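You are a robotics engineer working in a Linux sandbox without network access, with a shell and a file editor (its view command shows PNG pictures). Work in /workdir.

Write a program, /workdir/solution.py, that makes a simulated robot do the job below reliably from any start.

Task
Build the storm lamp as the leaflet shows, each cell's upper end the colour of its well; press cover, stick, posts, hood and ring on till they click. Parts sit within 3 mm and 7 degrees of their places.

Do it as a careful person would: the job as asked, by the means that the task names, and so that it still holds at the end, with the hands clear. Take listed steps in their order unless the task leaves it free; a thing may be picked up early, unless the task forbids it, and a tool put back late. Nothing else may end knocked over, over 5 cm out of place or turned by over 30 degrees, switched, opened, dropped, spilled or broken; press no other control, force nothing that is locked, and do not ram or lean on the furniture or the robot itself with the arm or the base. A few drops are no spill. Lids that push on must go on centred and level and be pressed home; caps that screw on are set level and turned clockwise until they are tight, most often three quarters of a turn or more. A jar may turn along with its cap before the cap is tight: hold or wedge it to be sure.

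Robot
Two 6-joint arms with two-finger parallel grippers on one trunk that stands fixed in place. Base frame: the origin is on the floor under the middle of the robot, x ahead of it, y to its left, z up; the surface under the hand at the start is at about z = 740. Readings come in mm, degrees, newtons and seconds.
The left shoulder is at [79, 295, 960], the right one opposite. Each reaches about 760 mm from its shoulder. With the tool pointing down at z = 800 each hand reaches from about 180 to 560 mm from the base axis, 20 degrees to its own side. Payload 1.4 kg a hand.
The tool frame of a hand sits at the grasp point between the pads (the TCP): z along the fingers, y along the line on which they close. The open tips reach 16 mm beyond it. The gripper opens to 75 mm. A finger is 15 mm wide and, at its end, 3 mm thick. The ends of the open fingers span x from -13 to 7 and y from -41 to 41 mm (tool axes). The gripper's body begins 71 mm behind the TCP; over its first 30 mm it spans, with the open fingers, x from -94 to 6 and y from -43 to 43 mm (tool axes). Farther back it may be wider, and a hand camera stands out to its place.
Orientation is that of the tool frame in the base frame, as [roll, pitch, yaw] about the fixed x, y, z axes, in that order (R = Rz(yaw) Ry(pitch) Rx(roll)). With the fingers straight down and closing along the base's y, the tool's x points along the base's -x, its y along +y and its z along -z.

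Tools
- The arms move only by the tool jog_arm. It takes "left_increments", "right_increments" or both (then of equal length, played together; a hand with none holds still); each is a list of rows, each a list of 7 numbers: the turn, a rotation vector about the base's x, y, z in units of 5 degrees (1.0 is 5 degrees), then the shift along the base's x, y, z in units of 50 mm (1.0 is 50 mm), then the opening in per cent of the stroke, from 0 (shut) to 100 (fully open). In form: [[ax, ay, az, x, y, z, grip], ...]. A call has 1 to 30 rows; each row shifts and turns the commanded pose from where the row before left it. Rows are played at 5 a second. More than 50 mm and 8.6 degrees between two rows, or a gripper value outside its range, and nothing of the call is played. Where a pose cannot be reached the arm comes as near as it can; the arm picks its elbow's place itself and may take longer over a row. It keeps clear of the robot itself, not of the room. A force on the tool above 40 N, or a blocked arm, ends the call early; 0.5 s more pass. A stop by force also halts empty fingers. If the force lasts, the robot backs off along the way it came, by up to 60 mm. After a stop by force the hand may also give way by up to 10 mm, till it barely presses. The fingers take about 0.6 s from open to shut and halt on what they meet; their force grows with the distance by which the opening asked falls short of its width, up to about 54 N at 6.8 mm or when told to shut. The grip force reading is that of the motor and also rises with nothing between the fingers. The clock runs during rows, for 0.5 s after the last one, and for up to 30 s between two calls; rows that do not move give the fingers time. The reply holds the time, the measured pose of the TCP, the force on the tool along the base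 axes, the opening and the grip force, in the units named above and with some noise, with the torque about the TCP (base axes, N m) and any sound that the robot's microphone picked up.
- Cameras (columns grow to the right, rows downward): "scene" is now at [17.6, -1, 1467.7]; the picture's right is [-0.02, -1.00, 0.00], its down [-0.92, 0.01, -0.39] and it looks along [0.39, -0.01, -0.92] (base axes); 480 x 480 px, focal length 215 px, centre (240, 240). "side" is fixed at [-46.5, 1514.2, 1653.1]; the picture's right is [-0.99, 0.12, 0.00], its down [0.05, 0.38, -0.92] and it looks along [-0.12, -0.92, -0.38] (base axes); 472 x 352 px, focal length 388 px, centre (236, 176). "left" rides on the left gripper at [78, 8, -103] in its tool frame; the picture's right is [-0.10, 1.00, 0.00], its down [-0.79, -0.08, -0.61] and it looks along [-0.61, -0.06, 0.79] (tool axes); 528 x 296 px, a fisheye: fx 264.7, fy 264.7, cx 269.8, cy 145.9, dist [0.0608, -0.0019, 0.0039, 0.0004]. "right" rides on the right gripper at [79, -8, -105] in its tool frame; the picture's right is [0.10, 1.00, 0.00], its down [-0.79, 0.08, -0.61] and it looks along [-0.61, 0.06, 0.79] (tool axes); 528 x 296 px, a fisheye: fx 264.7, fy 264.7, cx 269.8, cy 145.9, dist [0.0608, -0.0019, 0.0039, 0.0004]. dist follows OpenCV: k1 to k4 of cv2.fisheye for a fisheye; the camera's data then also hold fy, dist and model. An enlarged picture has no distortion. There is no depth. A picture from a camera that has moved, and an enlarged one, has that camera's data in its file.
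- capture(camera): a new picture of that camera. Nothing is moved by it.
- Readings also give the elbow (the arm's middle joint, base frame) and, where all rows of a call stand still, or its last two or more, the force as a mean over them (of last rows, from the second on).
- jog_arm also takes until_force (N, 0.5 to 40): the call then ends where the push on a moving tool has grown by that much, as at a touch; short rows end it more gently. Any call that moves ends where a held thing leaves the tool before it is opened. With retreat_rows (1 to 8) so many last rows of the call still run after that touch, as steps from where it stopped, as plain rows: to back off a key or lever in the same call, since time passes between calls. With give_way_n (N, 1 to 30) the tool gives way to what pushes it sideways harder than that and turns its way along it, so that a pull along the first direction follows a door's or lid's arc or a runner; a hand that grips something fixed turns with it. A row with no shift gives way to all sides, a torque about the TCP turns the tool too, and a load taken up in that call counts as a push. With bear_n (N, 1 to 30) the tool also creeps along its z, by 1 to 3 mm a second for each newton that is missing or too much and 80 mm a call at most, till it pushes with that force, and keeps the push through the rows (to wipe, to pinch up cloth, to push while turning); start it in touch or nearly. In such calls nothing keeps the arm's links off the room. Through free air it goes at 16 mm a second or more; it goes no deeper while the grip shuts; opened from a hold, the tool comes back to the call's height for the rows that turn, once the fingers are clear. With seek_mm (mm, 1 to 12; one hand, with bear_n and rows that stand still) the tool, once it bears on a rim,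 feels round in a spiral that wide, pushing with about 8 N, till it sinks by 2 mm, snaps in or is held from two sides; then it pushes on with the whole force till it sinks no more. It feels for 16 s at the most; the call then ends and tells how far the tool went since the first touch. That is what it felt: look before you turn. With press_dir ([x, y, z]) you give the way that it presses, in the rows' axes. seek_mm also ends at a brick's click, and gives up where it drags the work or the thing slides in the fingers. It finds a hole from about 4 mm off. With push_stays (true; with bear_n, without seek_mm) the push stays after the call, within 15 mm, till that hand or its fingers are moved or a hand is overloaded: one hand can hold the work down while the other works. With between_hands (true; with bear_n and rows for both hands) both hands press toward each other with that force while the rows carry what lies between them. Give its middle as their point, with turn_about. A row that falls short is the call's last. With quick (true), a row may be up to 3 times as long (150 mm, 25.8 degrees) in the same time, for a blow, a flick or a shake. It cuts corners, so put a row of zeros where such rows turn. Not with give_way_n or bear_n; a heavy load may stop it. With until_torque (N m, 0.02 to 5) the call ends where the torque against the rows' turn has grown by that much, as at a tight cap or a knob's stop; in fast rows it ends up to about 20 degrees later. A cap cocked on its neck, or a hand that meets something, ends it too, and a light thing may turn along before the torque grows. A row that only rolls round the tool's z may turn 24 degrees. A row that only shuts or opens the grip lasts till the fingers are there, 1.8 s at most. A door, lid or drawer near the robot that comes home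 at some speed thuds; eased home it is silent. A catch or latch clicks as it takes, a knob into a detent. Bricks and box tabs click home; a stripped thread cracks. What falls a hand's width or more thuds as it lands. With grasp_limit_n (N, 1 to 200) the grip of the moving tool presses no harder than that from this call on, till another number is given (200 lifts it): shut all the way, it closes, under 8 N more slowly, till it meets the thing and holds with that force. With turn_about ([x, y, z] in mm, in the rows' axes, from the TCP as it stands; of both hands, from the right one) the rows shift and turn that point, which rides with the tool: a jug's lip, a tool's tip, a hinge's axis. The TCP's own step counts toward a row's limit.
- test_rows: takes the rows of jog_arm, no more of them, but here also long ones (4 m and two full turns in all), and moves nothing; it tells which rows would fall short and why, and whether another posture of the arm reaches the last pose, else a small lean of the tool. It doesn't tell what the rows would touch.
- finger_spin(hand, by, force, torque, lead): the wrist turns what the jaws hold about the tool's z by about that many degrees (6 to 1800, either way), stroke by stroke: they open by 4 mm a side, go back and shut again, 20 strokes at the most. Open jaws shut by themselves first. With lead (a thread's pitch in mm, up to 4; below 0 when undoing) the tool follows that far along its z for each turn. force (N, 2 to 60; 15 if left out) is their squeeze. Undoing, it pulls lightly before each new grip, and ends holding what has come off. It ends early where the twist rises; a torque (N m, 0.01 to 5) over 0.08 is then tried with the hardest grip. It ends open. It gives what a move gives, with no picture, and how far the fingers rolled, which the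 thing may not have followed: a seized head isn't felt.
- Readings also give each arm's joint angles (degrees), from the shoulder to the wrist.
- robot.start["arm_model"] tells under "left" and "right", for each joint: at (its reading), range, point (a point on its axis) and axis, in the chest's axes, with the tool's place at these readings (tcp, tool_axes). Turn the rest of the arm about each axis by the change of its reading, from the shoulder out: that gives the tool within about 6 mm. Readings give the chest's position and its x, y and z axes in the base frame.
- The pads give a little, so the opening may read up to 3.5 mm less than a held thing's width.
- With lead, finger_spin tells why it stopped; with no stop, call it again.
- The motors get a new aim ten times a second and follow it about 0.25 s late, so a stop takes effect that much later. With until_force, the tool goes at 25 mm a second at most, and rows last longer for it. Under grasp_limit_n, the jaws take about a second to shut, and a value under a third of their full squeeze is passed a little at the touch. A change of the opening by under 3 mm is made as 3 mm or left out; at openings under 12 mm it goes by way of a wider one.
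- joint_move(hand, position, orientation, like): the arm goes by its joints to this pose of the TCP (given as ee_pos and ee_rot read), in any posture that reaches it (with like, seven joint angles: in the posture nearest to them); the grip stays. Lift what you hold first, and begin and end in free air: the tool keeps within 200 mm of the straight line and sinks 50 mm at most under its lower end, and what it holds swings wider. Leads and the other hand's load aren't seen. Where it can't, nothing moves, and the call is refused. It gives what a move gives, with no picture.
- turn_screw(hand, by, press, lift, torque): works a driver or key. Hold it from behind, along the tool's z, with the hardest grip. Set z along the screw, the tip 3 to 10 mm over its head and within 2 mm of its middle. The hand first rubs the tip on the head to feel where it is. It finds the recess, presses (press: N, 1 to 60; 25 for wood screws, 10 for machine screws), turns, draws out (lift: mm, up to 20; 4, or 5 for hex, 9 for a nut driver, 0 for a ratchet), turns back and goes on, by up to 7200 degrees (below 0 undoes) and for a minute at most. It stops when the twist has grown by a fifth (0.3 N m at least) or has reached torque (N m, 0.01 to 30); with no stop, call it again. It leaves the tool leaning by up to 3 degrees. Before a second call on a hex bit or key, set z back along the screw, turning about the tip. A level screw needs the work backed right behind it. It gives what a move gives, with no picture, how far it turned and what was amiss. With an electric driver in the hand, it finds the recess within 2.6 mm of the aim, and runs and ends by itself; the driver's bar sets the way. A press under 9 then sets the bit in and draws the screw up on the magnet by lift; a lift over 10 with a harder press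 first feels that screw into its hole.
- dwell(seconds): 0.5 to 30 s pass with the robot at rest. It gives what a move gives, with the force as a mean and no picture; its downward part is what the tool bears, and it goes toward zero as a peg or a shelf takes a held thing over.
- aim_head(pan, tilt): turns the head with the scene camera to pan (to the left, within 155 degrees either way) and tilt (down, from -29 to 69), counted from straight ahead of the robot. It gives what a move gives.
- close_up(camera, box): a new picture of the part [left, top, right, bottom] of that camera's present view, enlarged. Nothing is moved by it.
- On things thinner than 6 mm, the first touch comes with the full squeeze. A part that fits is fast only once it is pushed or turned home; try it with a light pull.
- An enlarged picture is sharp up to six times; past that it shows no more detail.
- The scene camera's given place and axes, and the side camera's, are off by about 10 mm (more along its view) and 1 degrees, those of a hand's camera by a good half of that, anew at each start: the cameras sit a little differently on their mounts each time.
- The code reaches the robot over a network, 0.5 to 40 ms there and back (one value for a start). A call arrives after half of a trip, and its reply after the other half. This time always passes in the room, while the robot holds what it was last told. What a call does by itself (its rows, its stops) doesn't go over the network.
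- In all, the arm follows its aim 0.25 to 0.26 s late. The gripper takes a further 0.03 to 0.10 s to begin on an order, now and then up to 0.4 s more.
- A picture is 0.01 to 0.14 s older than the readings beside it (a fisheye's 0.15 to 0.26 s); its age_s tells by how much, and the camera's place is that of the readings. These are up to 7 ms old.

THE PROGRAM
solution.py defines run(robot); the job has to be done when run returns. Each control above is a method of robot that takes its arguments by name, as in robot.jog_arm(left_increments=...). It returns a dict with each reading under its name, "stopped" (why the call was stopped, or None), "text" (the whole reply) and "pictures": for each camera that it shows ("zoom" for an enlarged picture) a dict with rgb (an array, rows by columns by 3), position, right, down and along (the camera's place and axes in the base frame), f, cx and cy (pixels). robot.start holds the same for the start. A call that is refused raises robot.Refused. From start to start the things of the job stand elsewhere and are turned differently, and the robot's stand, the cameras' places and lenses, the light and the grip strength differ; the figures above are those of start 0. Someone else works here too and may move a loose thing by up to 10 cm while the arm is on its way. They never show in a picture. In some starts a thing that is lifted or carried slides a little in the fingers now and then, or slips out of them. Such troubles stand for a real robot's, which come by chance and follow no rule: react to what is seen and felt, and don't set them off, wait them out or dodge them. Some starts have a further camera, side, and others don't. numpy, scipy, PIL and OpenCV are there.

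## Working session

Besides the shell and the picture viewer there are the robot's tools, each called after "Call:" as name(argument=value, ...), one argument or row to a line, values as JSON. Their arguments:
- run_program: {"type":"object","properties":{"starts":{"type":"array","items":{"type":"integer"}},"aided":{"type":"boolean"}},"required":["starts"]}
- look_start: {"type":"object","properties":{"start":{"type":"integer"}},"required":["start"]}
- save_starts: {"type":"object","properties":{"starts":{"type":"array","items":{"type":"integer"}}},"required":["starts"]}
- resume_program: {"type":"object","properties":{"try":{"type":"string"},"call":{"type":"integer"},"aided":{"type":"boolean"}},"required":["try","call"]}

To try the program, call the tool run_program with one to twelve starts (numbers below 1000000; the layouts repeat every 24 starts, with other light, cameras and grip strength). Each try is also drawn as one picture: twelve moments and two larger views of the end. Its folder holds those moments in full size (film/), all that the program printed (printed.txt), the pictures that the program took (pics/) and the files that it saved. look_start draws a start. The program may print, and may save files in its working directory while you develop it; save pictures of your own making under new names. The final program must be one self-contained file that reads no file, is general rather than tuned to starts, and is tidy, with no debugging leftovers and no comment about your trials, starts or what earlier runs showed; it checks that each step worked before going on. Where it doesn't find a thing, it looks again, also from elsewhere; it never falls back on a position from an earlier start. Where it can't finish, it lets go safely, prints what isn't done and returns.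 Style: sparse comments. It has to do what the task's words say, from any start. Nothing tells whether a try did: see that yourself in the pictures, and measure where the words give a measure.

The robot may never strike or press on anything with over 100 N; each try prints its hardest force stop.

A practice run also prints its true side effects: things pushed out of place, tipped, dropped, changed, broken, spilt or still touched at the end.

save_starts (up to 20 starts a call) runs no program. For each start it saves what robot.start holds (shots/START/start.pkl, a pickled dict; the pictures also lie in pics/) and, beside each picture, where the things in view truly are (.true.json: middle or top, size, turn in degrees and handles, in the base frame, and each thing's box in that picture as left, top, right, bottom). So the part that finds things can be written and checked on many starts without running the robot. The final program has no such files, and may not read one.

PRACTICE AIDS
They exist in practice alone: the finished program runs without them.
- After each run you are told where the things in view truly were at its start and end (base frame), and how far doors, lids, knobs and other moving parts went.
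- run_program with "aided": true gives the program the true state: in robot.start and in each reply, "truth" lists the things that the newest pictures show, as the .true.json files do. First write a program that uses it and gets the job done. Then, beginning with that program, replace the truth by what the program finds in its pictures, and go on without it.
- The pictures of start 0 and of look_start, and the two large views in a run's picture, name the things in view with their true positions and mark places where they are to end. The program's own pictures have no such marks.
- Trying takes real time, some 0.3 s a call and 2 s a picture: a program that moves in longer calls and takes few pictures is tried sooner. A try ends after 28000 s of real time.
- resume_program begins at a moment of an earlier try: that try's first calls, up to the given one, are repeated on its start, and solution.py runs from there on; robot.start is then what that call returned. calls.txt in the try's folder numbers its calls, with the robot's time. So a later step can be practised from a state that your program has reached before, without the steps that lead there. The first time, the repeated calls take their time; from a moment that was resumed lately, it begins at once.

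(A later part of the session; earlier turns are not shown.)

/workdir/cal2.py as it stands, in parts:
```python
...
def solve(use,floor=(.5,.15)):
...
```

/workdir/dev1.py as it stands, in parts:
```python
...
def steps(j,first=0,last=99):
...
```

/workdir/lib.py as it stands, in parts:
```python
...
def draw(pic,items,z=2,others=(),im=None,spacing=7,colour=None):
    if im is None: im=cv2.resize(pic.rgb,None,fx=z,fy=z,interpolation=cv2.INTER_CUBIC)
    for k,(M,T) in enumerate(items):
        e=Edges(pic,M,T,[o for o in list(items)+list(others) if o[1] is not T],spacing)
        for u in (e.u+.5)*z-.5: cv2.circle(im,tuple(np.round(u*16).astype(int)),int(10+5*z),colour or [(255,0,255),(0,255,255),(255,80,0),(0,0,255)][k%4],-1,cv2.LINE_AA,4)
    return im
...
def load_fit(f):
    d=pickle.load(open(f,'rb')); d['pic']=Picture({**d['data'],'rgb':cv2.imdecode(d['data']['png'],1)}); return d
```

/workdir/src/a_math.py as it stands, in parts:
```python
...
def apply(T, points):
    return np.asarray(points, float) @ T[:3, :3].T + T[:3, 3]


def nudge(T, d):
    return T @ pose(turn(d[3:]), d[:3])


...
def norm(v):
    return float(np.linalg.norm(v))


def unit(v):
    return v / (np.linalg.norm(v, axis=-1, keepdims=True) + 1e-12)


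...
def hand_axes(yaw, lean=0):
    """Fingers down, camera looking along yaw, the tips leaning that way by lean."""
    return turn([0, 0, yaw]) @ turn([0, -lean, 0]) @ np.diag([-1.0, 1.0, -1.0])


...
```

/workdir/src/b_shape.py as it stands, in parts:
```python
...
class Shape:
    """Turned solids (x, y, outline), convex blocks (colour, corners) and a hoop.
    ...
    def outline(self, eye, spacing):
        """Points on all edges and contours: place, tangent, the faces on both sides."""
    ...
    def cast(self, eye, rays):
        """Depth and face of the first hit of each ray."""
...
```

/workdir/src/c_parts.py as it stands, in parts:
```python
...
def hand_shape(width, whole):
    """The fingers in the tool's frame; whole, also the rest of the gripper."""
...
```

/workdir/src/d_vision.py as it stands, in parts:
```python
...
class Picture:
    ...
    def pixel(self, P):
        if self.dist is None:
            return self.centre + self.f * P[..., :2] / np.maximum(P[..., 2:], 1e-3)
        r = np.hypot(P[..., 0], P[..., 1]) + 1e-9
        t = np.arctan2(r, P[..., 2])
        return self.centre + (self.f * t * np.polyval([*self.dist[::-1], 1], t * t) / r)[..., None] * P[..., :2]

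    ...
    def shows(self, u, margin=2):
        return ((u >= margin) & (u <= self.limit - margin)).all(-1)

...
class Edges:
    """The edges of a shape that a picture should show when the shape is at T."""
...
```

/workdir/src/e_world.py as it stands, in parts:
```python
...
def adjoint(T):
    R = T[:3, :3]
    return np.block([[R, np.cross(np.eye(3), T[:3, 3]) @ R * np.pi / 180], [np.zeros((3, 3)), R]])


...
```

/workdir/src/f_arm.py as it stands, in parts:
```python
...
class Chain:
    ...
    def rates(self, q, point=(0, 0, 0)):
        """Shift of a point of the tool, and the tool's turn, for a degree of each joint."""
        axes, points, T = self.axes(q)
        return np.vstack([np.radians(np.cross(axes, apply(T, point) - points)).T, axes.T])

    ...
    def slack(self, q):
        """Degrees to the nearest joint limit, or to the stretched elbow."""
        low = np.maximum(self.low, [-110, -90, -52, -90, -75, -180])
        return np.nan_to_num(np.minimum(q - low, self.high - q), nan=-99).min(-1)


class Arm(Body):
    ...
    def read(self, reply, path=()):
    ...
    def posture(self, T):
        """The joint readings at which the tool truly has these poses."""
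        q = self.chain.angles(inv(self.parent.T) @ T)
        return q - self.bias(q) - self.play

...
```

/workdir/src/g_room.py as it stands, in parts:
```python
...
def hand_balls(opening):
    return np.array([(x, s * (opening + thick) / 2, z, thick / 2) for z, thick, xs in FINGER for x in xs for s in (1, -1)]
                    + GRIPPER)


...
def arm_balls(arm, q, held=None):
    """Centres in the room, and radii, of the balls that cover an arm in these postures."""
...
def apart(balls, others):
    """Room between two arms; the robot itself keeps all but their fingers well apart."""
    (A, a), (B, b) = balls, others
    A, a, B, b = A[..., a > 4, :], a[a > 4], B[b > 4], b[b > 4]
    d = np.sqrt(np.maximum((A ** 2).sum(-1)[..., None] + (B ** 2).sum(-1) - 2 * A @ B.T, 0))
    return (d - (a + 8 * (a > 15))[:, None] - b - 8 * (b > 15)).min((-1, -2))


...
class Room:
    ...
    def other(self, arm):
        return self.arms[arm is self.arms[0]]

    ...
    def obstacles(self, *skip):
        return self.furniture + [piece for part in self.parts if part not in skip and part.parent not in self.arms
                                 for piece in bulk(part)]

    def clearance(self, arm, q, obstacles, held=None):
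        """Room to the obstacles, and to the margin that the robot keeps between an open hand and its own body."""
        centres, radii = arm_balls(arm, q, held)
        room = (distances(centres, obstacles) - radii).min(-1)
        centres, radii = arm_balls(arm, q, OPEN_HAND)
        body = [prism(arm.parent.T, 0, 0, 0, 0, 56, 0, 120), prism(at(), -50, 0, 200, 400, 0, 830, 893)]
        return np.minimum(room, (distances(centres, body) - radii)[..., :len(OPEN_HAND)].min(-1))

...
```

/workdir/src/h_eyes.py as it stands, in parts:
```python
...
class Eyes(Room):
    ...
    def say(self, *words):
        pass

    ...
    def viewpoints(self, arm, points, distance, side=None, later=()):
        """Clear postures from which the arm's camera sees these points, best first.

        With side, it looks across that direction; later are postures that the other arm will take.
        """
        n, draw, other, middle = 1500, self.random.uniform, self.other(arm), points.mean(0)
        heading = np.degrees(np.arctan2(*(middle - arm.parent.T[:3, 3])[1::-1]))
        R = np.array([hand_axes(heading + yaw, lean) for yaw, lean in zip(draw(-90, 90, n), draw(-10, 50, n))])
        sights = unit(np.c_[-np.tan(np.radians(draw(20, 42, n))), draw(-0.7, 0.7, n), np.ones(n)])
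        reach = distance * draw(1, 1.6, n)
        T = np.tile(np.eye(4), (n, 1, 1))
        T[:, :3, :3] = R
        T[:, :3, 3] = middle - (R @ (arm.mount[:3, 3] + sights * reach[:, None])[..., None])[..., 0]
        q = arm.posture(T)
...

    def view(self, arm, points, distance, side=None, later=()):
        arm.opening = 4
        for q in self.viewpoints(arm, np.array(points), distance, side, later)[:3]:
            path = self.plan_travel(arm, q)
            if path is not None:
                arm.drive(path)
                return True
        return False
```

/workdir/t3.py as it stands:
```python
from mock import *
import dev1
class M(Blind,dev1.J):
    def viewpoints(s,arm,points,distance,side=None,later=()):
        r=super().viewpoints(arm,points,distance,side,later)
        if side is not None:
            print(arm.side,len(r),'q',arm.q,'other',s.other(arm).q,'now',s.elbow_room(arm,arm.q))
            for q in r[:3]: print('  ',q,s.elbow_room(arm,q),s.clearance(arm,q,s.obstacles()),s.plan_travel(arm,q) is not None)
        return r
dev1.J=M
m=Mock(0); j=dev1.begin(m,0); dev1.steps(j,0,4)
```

```bash
cd /workdir; python - <<'E'
s=open('src/h_eyes.py').read()
i=s.index("        n, draw, other, middle"); k=s.index("    def view(")
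s=s[:i]+'''        n, draw, other, middle = 4000, self.random.uniform, self.other(arm), points.mean(0)
        heading = np.degrees(np.arctan2(*(middle - arm.parent.T[:3, 3])[1::-1]))
        R = Rotation.from_euler("ZY", np.c_[heading + draw(-100, 100, n), draw(-50, 20, n)], degrees=True).as_matrix()
        T = np.tile(np.eye(4), (n, 1, 1))
        T[:, :3, :3] = R = R @ hand_axes(0)
        sights = unit(np.c_[-np.tan(np.radians(draw(20, 48, n))), draw(-0.9, 0.9, n), np.ones(n)])
        reach = distance * draw(1, 2, n)
        T[:, :3, 3] = middle - (R @ (arm.mount[:3, 3] + sights * reach[:, None])[..., None])[..., 0]
        q = arm.posture(T)
        ok = arm.chain.slack(q) > 6
        q, cameras, reach = q[ok], T[ok] @ arm.camera.T, reach[ok]
        eyes, rays = cameras[:, :3, 3], points - cameras[:, None, :3, 3]
        seen = self.lens[arm].shows(self.lens[arm].pixel(rays @ cameras[:, :3, :3]), 8)
        own = hand_shape(round(arm.opening), True).cast(arm.camera.T[:3, 3], unit(rays @ R[ok]).reshape(-1, 3))[0]
        seen &= np.isinf(own).reshape(seen.shape)
        centres, radii = arm_balls(other, other.q, hand_balls(other.width))
        lengths, rays, offsets = np.linalg.norm(rays, axis=2), unit(rays), centres - eyes[:, None]
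        along = rays @ np.swapaxes(offsets, 1, 2)
        seen &= ~(((offsets ** 2).sum(2)[:, None] - along ** 2 < radii ** 2) & (along < lengths[..., None])).any(2)
        lines = unit(middle - eyes)
        cost = reach / distance + np.abs(q - arm.q).max(1) / 150 + 5 * (1 - seen.mean(1))
        if side is None:
            cost += 3 * (lines[:, 2] + 0.8) ** 2
        else:
            cost += 2 * (lines @ unit(side * [1, 1, 0])) ** 2 + 6 * (lines[:, 2] + 0.42) ** 2
        found, hand = [], hand_balls(arm.opening)
        for batch in np.array_split(np.argsort(cost), len(q) // 150 + 1):
            balls = arm_balls(arm, q[batch], hand)
            room = np.min([self.clearance(arm, q[batch], self.obstacles(), hand)]
                          + [apart(balls, arm_balls(other, p)) - 5 for p in (other.q, *later)], axis=0)
            found += [(cost[i] + max(0, 28 - r) / 15, i) for i, r in zip(batch, room) if r > 12]
            if len(found) > 20:
                break
        self.say("view", len(found), min(found)[0] if found else None)
        return [q[i] for _, i in sorted(found)]

'''+s[k:]
open('src/h_eyes.py','w').write(s)
E
sed -i 's/class M(Blind,dev1.J):/class M(Blind,dev1.J):\n    def say(s,*w):\n        if w[0]=="view": print(w)/' t3.py; python t3.py
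```

```text
('view', 96, np.float64(1.2816136242496785))
('view', 111, np.float64(1.3512824714969967))
('view', 23, np.float64(2.7628442513576634))
right 23 q [-10.  -0.  -8. -20.  -0.   0.] other [-59.21  47.61 -19.1  -18.96   0.09  -4.82] now 163.7267462939499
   [ 89.55 -21.08  37.48 -26.01 -29.37 -72.46] 64.19374186682006 45.47326429740885 True
   [ 98.23  -4.1   25.31 -39.65 -17.84 -45.23] 73.7456721789427 39.22361156911145 True
   [ 71.22 -23.85  37.29 -13.25  -8.62 -93.1 ] 28.135845351379913 32.604437683972634 True
('view', 34, np.float64(2.5400726519759877))
left 34 q [ 10.  -0.  -8. -20.   0.   0.] other [ 55.28  32.75   2.79 -46.07   0.84   0.51] now 194.3171739188516
   [-71.68 -32.12  47.39 -41.42  19.32  35.67] 60.631242979488974 30.300783137700265 True
   [-65.26 -25.12  48.07 -44.84  20.01  42.04] 28.296628264741827 20.875737510372012 True
   [-88.87  -9.67  28.81 -18.71  26.47  92.26] 70.11464625041148 43.38778182740375 True
('view', 35, np.float64(2.0539846407388382))
left 35 q [-71.68 -32.12  47.39 -41.42  19.32  35.67] other [ 51.76  41.8   -8.7  -25.83   7.4  -40.39] now 52.60373537732116
   [-14.86 -15.13  62.08 -81.37 -22.22 -28.7 ] 41.85508457833748 31.697415802267066 True
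   [-19.9  -13.34  54.59 -62.11 -15.89 -35.27] 39.95804033289906 38.74729202885342 True
   [-15.49  -9.    43.73 -43.76  -3.52 -20.34] 47.91145530917504 35.030648943768455 True
('view', 31, np.float64(2.468506315077348))
right 31 q [-10.  -0.  -8. -20.   0.   0.] other [-52.68  30.83   5.94 -46.74   2.61  18.43] now 211.8694654012658
   [ 23.42 -14.39  45.01 -45.02   6.21  21.98] 37.93472883682996 33.126414527976635 True
   [ 17.16 -17.9   51.6  -56.97  15.94  32.21] 47.08145658137265 47.89186169129704 True
   [ 17.97 -31.66  52.54 -51.61  20.32  29.98] 65.16080230165473 31.50527977022341 True
('view', 24, np.float64(3.097837405228168))
right 24 q [-10.  -0.  -8. -20.   0.   0.] other [-58.73  41.87 -15.98 -16.91   2.78 -20.19] now 167.05825287697797
   [ 97.56  -3.26  24.02 -37.37  -6.22 -23.18] 71.386987213899 38.04526268232373 True
   [ 81.67 -10.54  27.97 -15.49 -17.41 -97.37] 34.40168788871017 46.86998783702827 True
   [ 73.67 -22.68  40.9  -23.79 -13.58 -69.23] 33.79593828459505 27.638485927695022 True
```

```bash
cd /workdir; cat > geo.py <<'E'
# two-view bundle fit of part geometry from the fits/ of dev runs
from lib import *
from scipy.spatial import cKDTree
def B_base(p):
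    body=(0,0,"Y",p.R,0,"Y",p.R,p.h1,"Y",p.r1,p.h1,"Y",p.r1,p.h2,"Y",p.r2,p.H,"Y",0,p.H)
    rims=[(x*p.w,y*p.w,(p.ro,p.H+.05,c,p.ri,p.H+.05,"-",0,p.H+.05)) for (x,y),c in zip(np.sign(WELLS),"RKRK")]
    return Shape([(0,0,body)]+rims,[("K",box((-7.5,7.5),(-43,-47.5),(12,30))+box((-4,4),(-43,-47.5),(34,)))])
def B_cell(top):
    f="K" if top=="R" else "R"
    return lambda p:Shape([(0,0,(0,0,f,p.R-1,0,f,p.R,1,f,p.R,p.lo,"B",p.R,p.hi,top,p.R,p.H-p.c,top,p.R-p.c,p.H,top,p.dot,p.H,"W",0,p.H))])
def B_cover(p):
    body=(0,0,"Y",p.R,0,"Y",p.R,p.h1,"Y",p.r1,p.F,"Y",p.ro,p.F,"Y",p.ro,p.hr,"Y",p.ri,p.hr,"Y",p.ri-1.2,p.hr-1,"Y",p.ri-1.2,p.F,"Y",p.rs,p.F,"K",p.rs,p.H,"K",p.rh,p.H,"K",5.1,p.H-1.5,"K.",5.1,45)
    so=(p.rp,p.F,"K",p.rp,p.hp,"K",p.rq,p.hp,"K",3.4,p.hp-1.2,"K.",3.4,p.F)
    return Shape([(0,0,body),(p.X,0,so),(-p.X,0,so)],[("K",[(x,y,z) for x,y in((0,-44),(6,-34),(-6,-34)) for z in(39,p.F+.1)])])
def B_stick(p):
    bands=[v for i in range(4) for v in("-",p.R,p.b0+p.db*i,"Y",p.R,p.b0+p.bw+p.db*i)]
    return Shape([(0,0,(0,0,"-",p.rp-1,0,"-",p.rp,1,"-",p.rp,p.hp,"-",p.R,p.hp,*bands,"-",p.R,p.H-p.c,"-",p.R-p.c,p.H,"-",0,p.H))])
def B_refl(p): return Shape([(0,0,(0,0,"-",p.R,0,"-",p.R,p.h1,"-",p.rn,p.h2,"-",p.rn,p.H,"-",p.ri,p.H,"-.",p.ri,0))])
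def B_globe(p): return Shape([(0,0,(p.ri,0,"-",p.R,0,"-",p.R,p.H,"W",p.ri,p.H,"-.",p.ri,0))],clear=True)
def B_post(p): return Shape([(0,0,(0,0,"-",p.rp-1,0,"-",p.rp,1,"-",p.rp,p.h1,"-",p.R,p.h1,"-",p.R,p.h2,"-",p.rp,p.h2,"-",p.rp,p.H-1,"-",p.rp-1,p.H,"-",0,p.H))])
def B_hood(p):
    body=(0,0,"Y",p.R,0,"Y",p.R,p.h1,"Y",p.r1,p.F,"Y",p.rc,p.F,"Y",p.rk,p.hc,"Y",p.rk,p.H,"Y",p.rh,p.H,"Y",5.1,p.H-1.5,"-.",5.1,20)
    eye=(p.ro,p.F+.05,"K",p.ri,p.F+.05,"-",0,p.F+.05)
    return Shape([(0,0,body),(p.X,0,eye),(-p.X,0,eye)])
def B_ring(p): return Shape([(0,0,(0,0,"K",p.rp-1,0,"K",p.rp,1,"K",p.rp,p.h1,"K",p.rc,p.h1,"K",p.rc,p.h2,"K",0,p.h2))],hoop=(p.hh,p.R,p.w))
G={'base':(B_base,dict(R=46,h1=25.3,r1=42.7,h2=31.7,r2=41.3,H=33.4,w=18.5,ro=16,ri=14.2)),
'red cell':(B_cell('R'),dict(R=13,lo=9,hi=39,H=50,c=1,dot=3.6)),'black cell':(B_cell('K'),dict(R=13,lo=11,hi=41,H=50,c=1,dot=6.1)),
'cover':(B_cover,dict(R=46,h1=39,r1=45,F=40,ro=32.6,hr=47,ri=30.8,rs=12,H=60,rh=6.7,rp=6.5,hp=50,rq=4.6,X=39.5)),
'stick':(B_stick,dict(R=8,b0=30,db=9,bw=4.2,rp=5,hp=12,H=70,c=2)),'reflector':(B_refl,dict(R=24.5,h1=2.5,rn=15.3,h2=14.6,H=26,ri=11.8)),
'globe':(B_globe,dict(R=28.5,ri=26,H=89)),'post':(B_post,dict(R=5,rp=3.3,h1=9,h2=90,H=98)),
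'hood':(B_hood,dict(R=48,h1=5,r1=47,F=6,rc=31,rk=19,hc=16.2,H=32,rh=6.6,ro=7.45,ri=3.4,X=39.5)),'ring':(B_ring,dict(rp=5,h1=12,rc=10,h2=24,hh=42,R=20,w=3))}
from types import SimpleNamespace as NS
def build(k,**d): return G[k][0](NS(**{n:v+d.get(n,0) for n,v in G[k][1].items()}))
def pairs(runs,need,most=8):
    out=[]
    for r in runs:
        fs=sorted(glob.glob('runs/%s/fits/*.pkl'%r)); got=[]
        for a,b in zip(fs,fs[1:]):
            if int(b[-8:-4])!=int(a[-8:-4])+1: continue
            A,B=pickle.load(open(a,'rb')),pickle.load(open(b,'rb'))
            keys=[k for k in A['fits'] if k in B['fits'] and k[0] in G and k[0] in need and min(A['fits'][k][2],B['fits'][k][2])>.12]
            if A['side']!=B['side'] and {k[0] for k in keys}>=set(need): got.append((a,b,keys))
        out+=[got[i] for i in sorted(set(np.linspace(0,len(got)-1,most).round().astype(int)))] if got else []
    return [(load_fit(a),load_fit(b),k) for a,b,k in out]
def fit(P,free,Ls=(3,2,1.5,1.2,1,1)):
    S=[]
    for A,B,keys in P:
        k0=max(keys,key=lambda k:SHAPES[k[0]].size); C=B['fits'][k0][1]@inv(A['fits'][k0][1])
        S.append([C,{k:A['fits'][k][1] for k in keys}])
    n=len(free); offs=np.cumsum([n]+[6+6*len(k) for _,_,k in P]); N=offs[-1]
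    for L in Ls:
        M={k:build(k) for k in G}; D={(k,p):[build(k,**{p:s*1e-3}) for s in(1,-1)] for k,p in free}; blocks=[]
        for (A,B,keys),(C,Ts),o in zip(P,S,offs):
            for v,V in enumerate((A,B)):
                W=C if v else np.eye(4)
                for i,k in enumerate(keys):
                    oth=[(M.get(q[0],SHAPES[q[0]]),W@Ts[q] if q in Ts else T) for q,T in V['parts'].items() if q!=k]+[(hand_shape(w,True),T) for w,T in V['hands']]
                    T=W@Ts[k]; e=Edges(V['pic'],M[k[0]],T,oth,5)
                    if len(e.u)<10: continue
                    J=np.zeros((len(e.u),N)); r=e.rates(); J[:,o+6+6*i:o+12+6*i]=r
                    if v: J[:,o:o+6]=r@adjoint(inv(Ts[k]))
                    for j,(kk,p) in enumerate(free):
                        if kk==k[0]:
                            for sg,M2 in zip((1,-1),D[kk,p]):
                                P2=M2.outline(inv(T)[:3,3],5*e.mm)[0]; d,ix=cKDTree(P2).query(e.P)
                                J[d<.01,j]=(((V['pic'].pixel(apply(T,P2[ix]))-e.u)*e.n).sum(1)*1e3*sg)[d<.01]
                    blocks.append((J,*e.steps(int(3*L+2),4)))
        from scipy import sparse
        J=sparse.vstack([sparse.csr_matrix(b[0]) for b in blocks]).tocsr(); of=np.vstack([b[1] for b in blocks]); w=np.vstack([b[2] for b in blocks]); d=np.zeros(N)
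        for _ in range(8):
            pull=w*np.exp(-.5*((of-(J@d)[:,None])/L)**2); aim=of[np.arange(len(of)),pull.argmax(1)]; Wt=pull.max(1)
            H=(J.T@J.multiply(Wt[:,None])).toarray()+np.diag(np.r_[np.full(n,5.),np.full(N-n,.3)]); d=np.linalg.solve(H,J.T@(Wt*aim))
        for j,(k,p) in enumerate(free): G[k][1][p]+=d[j]
        for s,o in zip(S,offs):
            s[0]=nudge(s[0],d[o:o+6])
            for i,k in enumerate(s[1]): s[1][k]=nudge(s[1][k],d[o+6+6*i:o+12+6*i])
    for k in dict(free): print(k,' '.join('%s=%.2f'%x for x in G[k][1].items()))
    print('pairs',len(P),'score %.3f'%Wt.mean()); return S
def allp(k,*fixed): return [(k,p) for p in G[k][1] if p not in fixed]
def rel(S,a,b): return np.array([gap([T for k,T in s[1].items() if k[0]==a][0],[T for k,T in s[1].items() if k[0]==b][0]) for s in S])
E
cat > g7.py <<'E'
from geo import *
R=['023_start2','023_start4']
fit(pairs(R,['cover','stick'],5),allp('cover','R')+allp('stick'))
fit(pairs(R,['cover','reflector'],6),allp('reflector'))
S=fit(pairs(R,['cover','base'],4),allp('base')); print(rel(S,'base','cover'))
fit(pairs(R+['023_start0'],['base','red cell','black cell'],3),allp('red cell')+allp('black cell'))
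E
time python g7.py
```

```text
cover R=46.00 h1=38.95 r1=45.08 F=40.11 ro=32.58 hr=46.91 ri=30.72 rs=11.84 H=59.99 rh=6.57 rp=6.42 hp=49.94 rq=4.45 X=39.50
stick R=8.06 b0=30.13 db=9.01 bw=4.03 rp=4.95 hp=11.61 H=70.10 c=2.13
pairs 10 score 0.424
reflector R=25.47 h1=-0.07 rn=15.94 h2=11.03 H=22.98 ri=12.50
pairs 12 score 0.385
base R=45.98 h1=25.63 r1=42.86 h2=32.14 r2=41.39 H=33.74 w=18.50 ro=15.98 ri=13.25
pairs 8 score 0.397
[[-0.87  0.65 70.95 -0.09  0.11 -0.71]
 [-0.18  0.5  38.15 -0.12 -0.16  0.61]
 [-0.04  0.14 24.66 -0.48  0.23  0.65]
 [-0.06  0.12 24.82 -0.31  0.25  0.55]
 [-4.13  3.72 68.24 -0.31  0.11  0.71]
 [ 0.49  0.46 37.15 -0.02  0.08  0.23]
 [ 0.07  0.52 28.57 -0.24  0.4   0.23]
 [ 0.1  -0.13 25.59  0.14  0.28  0.05]]
red cell R=12.76 lo=8.86 hi=39.01 H=49.04 c=0.82 dot=3.55
black cell R=12.81 lo=11.00 hi=41.54 H=50.42 c=0.87 dot=6.05
pairs 9 score 0.439
real	0m37.115s
user	0m36.669s
sys	0m0.467s
```

```bash
cd /workdir; ls; wc -l src/*.py *.py
```

```text
__pycache__
cal.pkl
cal1.py
cal2.py
dev0.py
dev1.py
devlib.py
f1.py
f2.py
f3.py
fit0.py
g1.py
g2.py
g3.py
g4.py
g5.py
g6.py
g7.py
geo.py
id1.py
id2.py
kin.py
lay.py
lib.py
log.txt
mock.py
mont.py
pics
plot.py
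runs
shots
solution.py
src
start0
t1.py
t2.py
t3.py
t4.py
    95 src/a_math.py
   125 src/b_shape.py
   112 src/c_parts.py
   207 src/d_vision.py
    82 src/e_world.py
   241 src/f_arm.py
   182 src/g_room.py
   131 src/h_eyes.py
   193 src/j_job.py
    16 cal1.py
    61 cal2.py
    30 dev0.py
    28 dev1.py
    42 devlib.py
     4 f1.py
    46 f2.py
    41 f3.py
   132 fit0.py
    24 g1.py
    20 g2.py
    31 g3.py
    19 g4.py
    23 g5.py
    13 g6.py
     6 g7.py
    80 geo.py
    17 id1.py
    30 id2.py
    38 kin.py
    25 lay.py
    52 lib.py
    32 mock.py
    11 mont.py
    21 plot.py
     4 solution.py
    11 t1.py
    14 t2.py
    13 t3.py
    18 t4.py
  2270 total
```

```bash
cd /workdir; cat src/a_math.py src/b_shape.py src/c_parts.py
```

```text
import functools
import itertools

import cv2
import numpy as np
from scipy.spatial import ConvexHull
from scipy.spatial.transform import Rotation

TABLE = 740.0
UP = np.array([0.0, 0.0, 1.0])


class Trouble(Exception):
    """A step did not work."""


class Dropped(Trouble):
    """A part has left the fingers."""


# ---------------------------------------------------------------- poses

def turn(vector):
    return cv2.Rodrigues(np.radians(np.asarray(vector, float)))[0]


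def turn_of(R):
    return np.degrees(Rotation.from_matrix(R[:3, :3]).as_rotvec())


def pose(R=None, p=None):
    T = np.eye(4)
    if R is not None:
        T[:3, :3] = R
    if p is not None:
        T[:3, 3] = p
    return T


def at(x=0, y=0, z=0, yaw=0):
    return pose(turn([0, 0, yaw]), [x, y, z])


def inv(T):
    return pose(T[:3, :3].T, -T[:3, :3].T @ T[:3, 3])


def apply(T, points):
    return np.asarray(points, float) @ T[:3, :3].T + T[:3, 3]


def nudge(T, d):
    return T @ pose(turn(d[3:]), d[:3])


def gap(A, B):
    """The nudge that takes pose A to pose B."""
    D = inv(A) @ B
    return np.r_[D[:3, 3], turn_of(D)]


def norm(v):
    return float(np.linalg.norm(v))


def unit(v):
    return v / (np.linalg.norm(v, axis=-1, keepdims=True) + 1e-12)


def wrap(angle, period=360):
    return (angle + period / 2) % period - period / 2


def yaw_of(T):
    return np.degrees(np.arctan2(T[1, 0], T[0, 0]))


def tilt_of(T):
    return np.degrees(np.arccos(np.clip(T[2, 2], -1, 1)))


def swing(a, b):
    """The shortest rotation that takes direction a to direction b."""
    a, b = unit(np.asarray(a, float)), unit(np.asarray(b, float))
    axis = np.cross(a, b)
    return turn(unit(axis) * np.degrees(np.arctan2(norm(axis), a @ b)))


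def hand_axes(yaw, lean=0):
    """Fingers down, camera looking along yaw, the tips leaning that way by lean."""
    return turn([0, 0, yaw]) @ turn([0, -lean, 0]) @ np.diag([-1.0, 1.0, -1.0])


def step(x):
    return 0.5 + 0.5 * np.tanh(x)


# ---------------------------------------------------------------- shapes

STUFF = {"-": 0, "Y": 1, "K": 2, "R": 3, "B": 4, "W": 5}


class Shape:
    """Turned solids (x, y, outline), convex blocks (colour, corners) and a hoop.

    An outline runs r, z, colour, r, z, ...: Yellow, blacK, Red, Blue, White or
    any (-), with a dot after the colour where the next corner shows no edge.
    A clear shape hides nothing; a plain one shows only its silhouette.
    """

    def __init__(self, turned=(), blocks=(), hoop=None, clear=False, plain=False):
        self.hoop, self.clear, self.plain = hoop, clear, plain
        cones, stuff, self.rims, self.lines, self.blocks = [], [], [], [], []
        for x, y, outline in turned:
            r, z, colours = outline[0::3], outline[1::3], outline[2::3]
            first, last = len(cones), len(cones) + len(colours) - 1
            for i, colour in enumerate(colours):
                cones.append((x, y, r[i], z[i], r[i + 1], z[i + 1]))
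                stuff.append(STUFF[colour[0]])
            for i in range(len(r)):
                if r[i] > 0 and not (i and colours[i - 1].endswith(".")):
                    self.rims.append((x, y, r[i], z[i], max(first, first + i - 1), min(last, first + i)))
        self.cones = np.array(cones, float).reshape(-1, 6)
        reach = [(x + s * r, y + s * r, z) for x, y, *ends in cones
                 for r, z in (ends[:2], ends[2:]) for s in (-1, 1)]
        for colour, corners in blocks:
            corners = np.array(corners, float)
            planes = np.unique(ConvexHull(corners).equations.round(4), axis=0)
            touch = np.abs(corners @ planes[:, :3].T + planes[:, 3]) < 0.03
            for i, j in itertools.combinations(range(len(corners)), 2):
                faces = np.flatnonzero(touch[i] & touch[j]) + len(stuff)
                if len(faces) > 1:
                    self.lines.append((corners[i], corners[j], faces[0], faces[1]))
            self.blocks.append((planes, len(stuff)))
            stuff += [STUFF[colour]] * len(planes)
            reach += list(corners)
        if hoop:
            height, radius, _ = hoop
            a = np.arange(96) * np.pi / 48
            self.beads = np.c_[radius * np.cos(a), 0 * a, height + radius * np.sin(a)]
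            stuff.append(STUFF["K"])
            reach += list(self.beads)
        self.stuff = np.array(stuff + [0])
        low, high = np.min(reach, axis=0), np.max(reach, axis=0)
        self.middle, self.size = (low + high) / 2, norm(high - low) / 2
        self.radius = max(high[:2] - low[:2]) / 2

    def outline(self, eye, spacing):
        """Points on all edges and contours: place, tangent, the faces on both sides."""
        rows = []

        def add(points, tangents, a, b):
            rows.append(np.column_stack([points, np.broadcast_to(tangents, points.shape),
                                         np.full(len(points), a), np.full(len(points), b)]))

        def line(A, B, a, b):
            n = max(1, round(norm(B - A) / spacing))
            add(A + (np.arange(n)[:, None] + 0.5) / n * (B - A), unit(B - A), a, b)

        for x, y, r, z, a, b in self.rims:
            n = max(8, int(2 * np.pi * r / spacing))
            t = (np.arange(n) + 0.5) * 2 * np.pi / n
            add(np.c_[x + r * np.cos(t), y + r * np.sin(t), np.full(n, z)],
                np.c_[-np.sin(t), np.cos(t), 0 * t], a, b)
        for face, (x, y, r0, z0, r1, z1) in enumerate(self.cones):
            if z1 - z0 < 2.5:
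                continue
            k = (r0 + (r1 - r0) / (z1 - z0) * (eye[2] - z0)) / (np.hypot(eye[0] - x, eye[1] - y) + 1e-6)
            if abs(k) < 1:
                for t in np.arctan2(eye[1] - y, eye[0] - x) + np.array([1, -1]) * np.arccos(k):
                    c, s = np.cos(t), np.sin(t)
                    line(np.array([x + r0 * c, y + r0 * s, z0]), np.array([x + r1 * c, y + r1 * s, z1]), face, face)
        for A, B, a, b in self.lines:
            line(A, B, a, b)
        if self.hoop:
            height, radius, wire = self.hoop
            beads = self.beads[::max(1, round(spacing * 48 / np.pi / radius))]
            along = unit(np.cross(beads - height * UP, [0, 1, 0]))
            for s in (-wire, wire):
                add(beads + s * unit(np.cross(along, beads - eye)), along, len(self.stuff) - 2, len(self.stuff) - 2)
        rows = np.vstack(rows)
        return rows[:, :3], rows[:, 3:6], rows[:, 6:].astype(int)

    def cast(self, eye, rays):
        """Depth and face of the first hit of each ray."""
        depth, face = np.full(len(rays), np.inf), np.full(len(rays), -1)
        near = np.linalg.norm(np.cross(rays, self.middle - eye), axis=1) < self.size + 4
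        rays = rays[near]
        hits = np.full((len(rays), len(self.stuff)), np.inf)
        dx, dy, dz = rays[:, :1], rays[:, 1:2], rays[:, 2:]
        x, y, r0, z0, r1, z1 = self.cones.T
        x, y, z = eye[0] - x, eye[1] - y, eye[2] - z0
        flat = z1 == z0
        height = np.where(flat, 1, z1 - z0)
        slope = (r1 - r0) / height
        with np.errstate(all="ignore"):
            t = -z / dz
            r = np.hypot(x + t * dx, y + t * dy)
            first = np.where(flat & (t > 0) & (r >= np.minimum(r0, r1)) & (r <= np.maximum(r0, r1)), t, np.inf)
            r = r0 + slope * z
            a, b = dx * dx + dy * dy - (slope * dz) ** 2, x * dx + y * dy - r * slope * dz
            root = np.sqrt(b * b - a * (x * x + y * y - r * r))
            for t in ((root - b) / a, (-root - b) / a):
                s = (z + t * dz) / height
                first = np.where(~flat & (t > 0) & (s >= 0) & (s <= 1) & (t < first), t, first)
            hits[:, :len(self.cones)] = first
            for planes, start in self.blocks:
                rate = rays @ planes[:, :3].T + 1e-12
                t = -(planes[:, :3] @ eye + planes[:, 3]) / rate
                enter = np.where(rate < 0, t, -np.inf)
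                t_in = enter.max(1)
                ok = np.flatnonzero((t_in < np.where(rate > 0, t, np.inf).min(1)) & (t_in > 0))
                hits[ok, start + enter.argmax(1)[ok]] = t_in[ok]
            if self.hoop:
                b = rays @ (self.beads - eye).T
                inside = b * b - ((self.beads - eye) ** 2).sum(1) + self.hoop[2] ** 2
                hits[:, -2] = np.where(inside > 0, b - np.sqrt(inside), np.inf).min(1)
        depth[near] = hits.min(1)
        face[near] = np.where(np.isfinite(depth[near]), hits.argmin(1), -1)
        return depth, face


# ---------------------------------------------------------------- the parts (mm, z from the foot)

POST_X, WELL_XY = 39.5, 18.5
WELLS = [(WELL_XY, WELL_XY), (-WELL_XY, WELL_XY), (-WELL_XY, -WELL_XY), (WELL_XY, -WELL_XY)]
HOLES = [(-100, -40, 14), (-35, -40, 14), (-100, 40, 14), (-35, 40, 14), (35, -40, 5.5), (35, 40, 5.5), (100, 40, 8.5),
         (100, -40, 5.5)]


def box(xs, ys, zs):
    return list(itertools.product(xs, ys, zs))


def base_shape(colours):
    body = (0, 0, "Y", 46, 0, "Y", 46, 25.3, "Y", 42.7, 25.3, "Y", 42.7, 31.7, "Y", 41.3, 33.4, "Y", 0, 33.4)
    rims = [(x, y, (16, 33.45, colour, 14.2, 33.45, "-", 0, 33.45)) for (x, y), colour in zip(WELLS, colours)]
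    key = box((-7.5, 7.5), (-43, -47.5), (12, 30)) + box((-4, 4), (-43, -47.5), (34,))
    return Shape([(0, 0, body)] + rims, [("K", key)])


def cell_shape(top):
    foot, low, high, dot = ("K", 9, 39, 3.6) if top == "R" else ("R", 11, 41, 6.1)
    return Shape([(0, 0, (0, 0, foot, 12, 0, foot, 13, 1, foot, 13, low, "B", 13, high, top,
                          13, 49, top, 12, 50, top, dot, 50, "W", 0, 50))])


def cover_shape():
    body = (0, 0, "Y", 46, 0, "Y", 46, 39, "Y", 45, 40, "Y", 32.6, 40, "Y", 32.6, 47, "Y", 30.8, 47, "Y", 29.6, 46,
            "Y", 29.6, 40, "Y", 12, 40, "K", 12, 60, "K", 6.7, 60, "K", 5.1, 58.5, "K.", 5.1, 45)
    socket = (6.5, 40, "K", 6.5, 50, "K", 4.6, 50, "K", 3.4, 48.8, "K.", 3.4, 40)
    arrow = [(x, y, z) for x, y in ((0, -44), (6, -34), (-6, -34)) for z in (39, 40.1)]
    return Shape([(0, 0, body), (POST_X, 0, socket), (-POST_X, 0, socket)], [("K", arrow)])


def stick_shape():
    bands = [v for i in range(4) for v in ("-", 8, 30 + 9 * i, "Y", 8, 34.2 + 9 * i)]
    return Shape([(0, 0, (0, 0, "-", 4, 0, "-", 5, 1, "-", 5, 12, "-", 8, 12, *bands, "-", 8, 68, "W", 6, 70, "W", 0, 70))])


def hood_shape():
    body = (0, 0, "Y", 48, 0, "Y", 48, 5, "Y", 47, 6, "Y", 31, 6, "Y", 19, 16.2, "Y", 19, 32, "Y",
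            6.6, 32, "Y", 5.1, 30.5, "-.", 5.1, 20)
    eye = (7.45, 6.05, "K", 3.4, 6.05, "-", 0, 6.05)
    return Shape([(0, 0, body), (POST_X, 0, eye), (-POST_X, 0, eye)])


def board_shape():
    holes = [(x, y, (r, 18.05, "-", 0, 18.05)) for x, y, r in HOLES]
    return Shape(holes, [("-", box((-130, 130), (-70, 70), (0, 18)))])


@functools.lru_cache
def hand_shape(width, whole):
    """The fingers in the tool's frame; whole, also the rest of the gripper."""
    cuts = ((14, 7, -4.7, 3), (-5, 4.5, -24.4, 7.3), (-42, 6, -55.4, 20.5), (-58, 6, -90, 25))[:4 if whole else 3]
    half = width / 2 - 0.4
    blocks = [("K", [corner for z, near, far, thick in pair
                     for corner in box((near, far), (s * (half + (16 - z) / 20), s * (half + thick)), (z,))])
              for s in (1, -1) for pair in zip(cuts, cuts[1:])]
    if whole:
        return Shape([(-44, 0, (0, -200, "K", 30, -200, "K", 30, -101))],
                     blocks + [("K", box((-94, 6), (-45, 45), (-101, -66)))])
    shape = Shape([], blocks, plain=True)
    shape.lines = [line for line in shape.lines if line[0][2] != line[1][2] or line[0][2] > 0]
    return shape


SHAPES = {
    "board": board_shape(),
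    "base": base_shape("RKRK"),
    "cover": cover_shape(),
    "hood": hood_shape(),
    "stick": stick_shape(),
    "red cell": cell_shape("R"),
    "black cell": cell_shape("K"),
    "reflector": Shape([(0, 0, (0, 0, "-", 24.5, 0, "-", 24.5, 2.5, "-", 15.3, 14.6, "-", 15.3, 26, "-",
                                11.8, 26, "-.", 11.8, 0))]),
    "globe": Shape([(0, 0, (26, 0, "-", 28.5, 0, "-", 28.5, 89, "W", 26, 89, "-.", 26, 0))], clear=True),
    "post": Shape([(0, 0, (0, 0, "-", 3.3, 0, "-", 3.3, 9, "-", 5, 9, "-", 5, 90, "-", 3.3, 90, "-",
                           3.3, 97, "-", 2.3, 98, "W", 0, 98))]),
    "ring": Shape([(0, 0, (0, 0, "K", 4, 0, "K", 5, 1, "K", 5, 12, "K", 10, 12, "K", 10, 24, "K", 0, 24))],
                  hoop=(42, 20, 3)),
}

# Rough bulk for keeping clear: x, y, half length, half width, radius, from z, to z.
BULK = {
    "board": [(0, 0, 130, 70, 0, 0, 18)],
    "base": [(0, 0, 0, 0, 46, 0, 33.4)],
    "cover": [(0, 0, 0, 0, 46, 0, 40), (0, 0, 0, 0, 12, 40, 60), (0, 0, 0, 0, 32.6, 40, 42),
              (POST_X, 0, 0, 0, 6.5, 40, 50), (-POST_X, 0, 0, 0, 6.5, 40, 50)],
    "hood": [(0, 0, 0, 0, 48, 0, 6), (0, 0, 0, 0, 19, 6, 32)],
    "stick": [(0, 0, 0, 0, 8, 0, 70)],
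    "red cell": [(0, 0, 0, 0, 13, 0, 50)],
    "black cell": [(0, 0, 0, 0, 13, 0, 50)],
    "reflector": [(0, 0, 0, 0, 24.5, 0, 8), (0, 0, 0, 0, 15.3, 8, 26)],
    "globe": [(0, 0, 0, 0, 28.5, 0, 89)],
    "post": [(0, 0, 0, 0, 5, 0, 98)],
    "ring": [(0, 0, 0, 0, 10, 0, 24), (0, 0, 20, 0, 3, 24, 65)],
}

# Width at the grip, height of the fingertips on the part, squeeze (N).
GRIPS = {"base": (30, 25, 200), "cover": (24, 44, 200), "hood": (38, 18, 200), "stick": (16, 50, 200),
         "red cell": (26, 35, 200), "black cell": (26, 35, 200), "reflector": (30.6, 16, 20), "globe": (57, 72, 20),
         "post": (10, 80, 200), "ring": (6, 44, 200)}

# What takes each part, the height of the seat on it, then heights over the seat:
# where the part enters, and from where it comes straight down.
SEATS = {"red cell": ("base", 6, 27.5, 45), "black cell": ("base", 6, 27.5, 45), "cover": ("base", 26, 8, 46),
         "stick": ("cover", 49, 11, 28), "reflector": ("cover", 40, 20, 94), "globe": ("cover", 40, 7, 95),
         "post": ("cover", 41, 9, 28), "hood": ("cover", 131, 8, 24), "ring": ("hood", 20, 12, 28)}
CLICKS = ("cover", "stick", "post", "hood", "ring")
```

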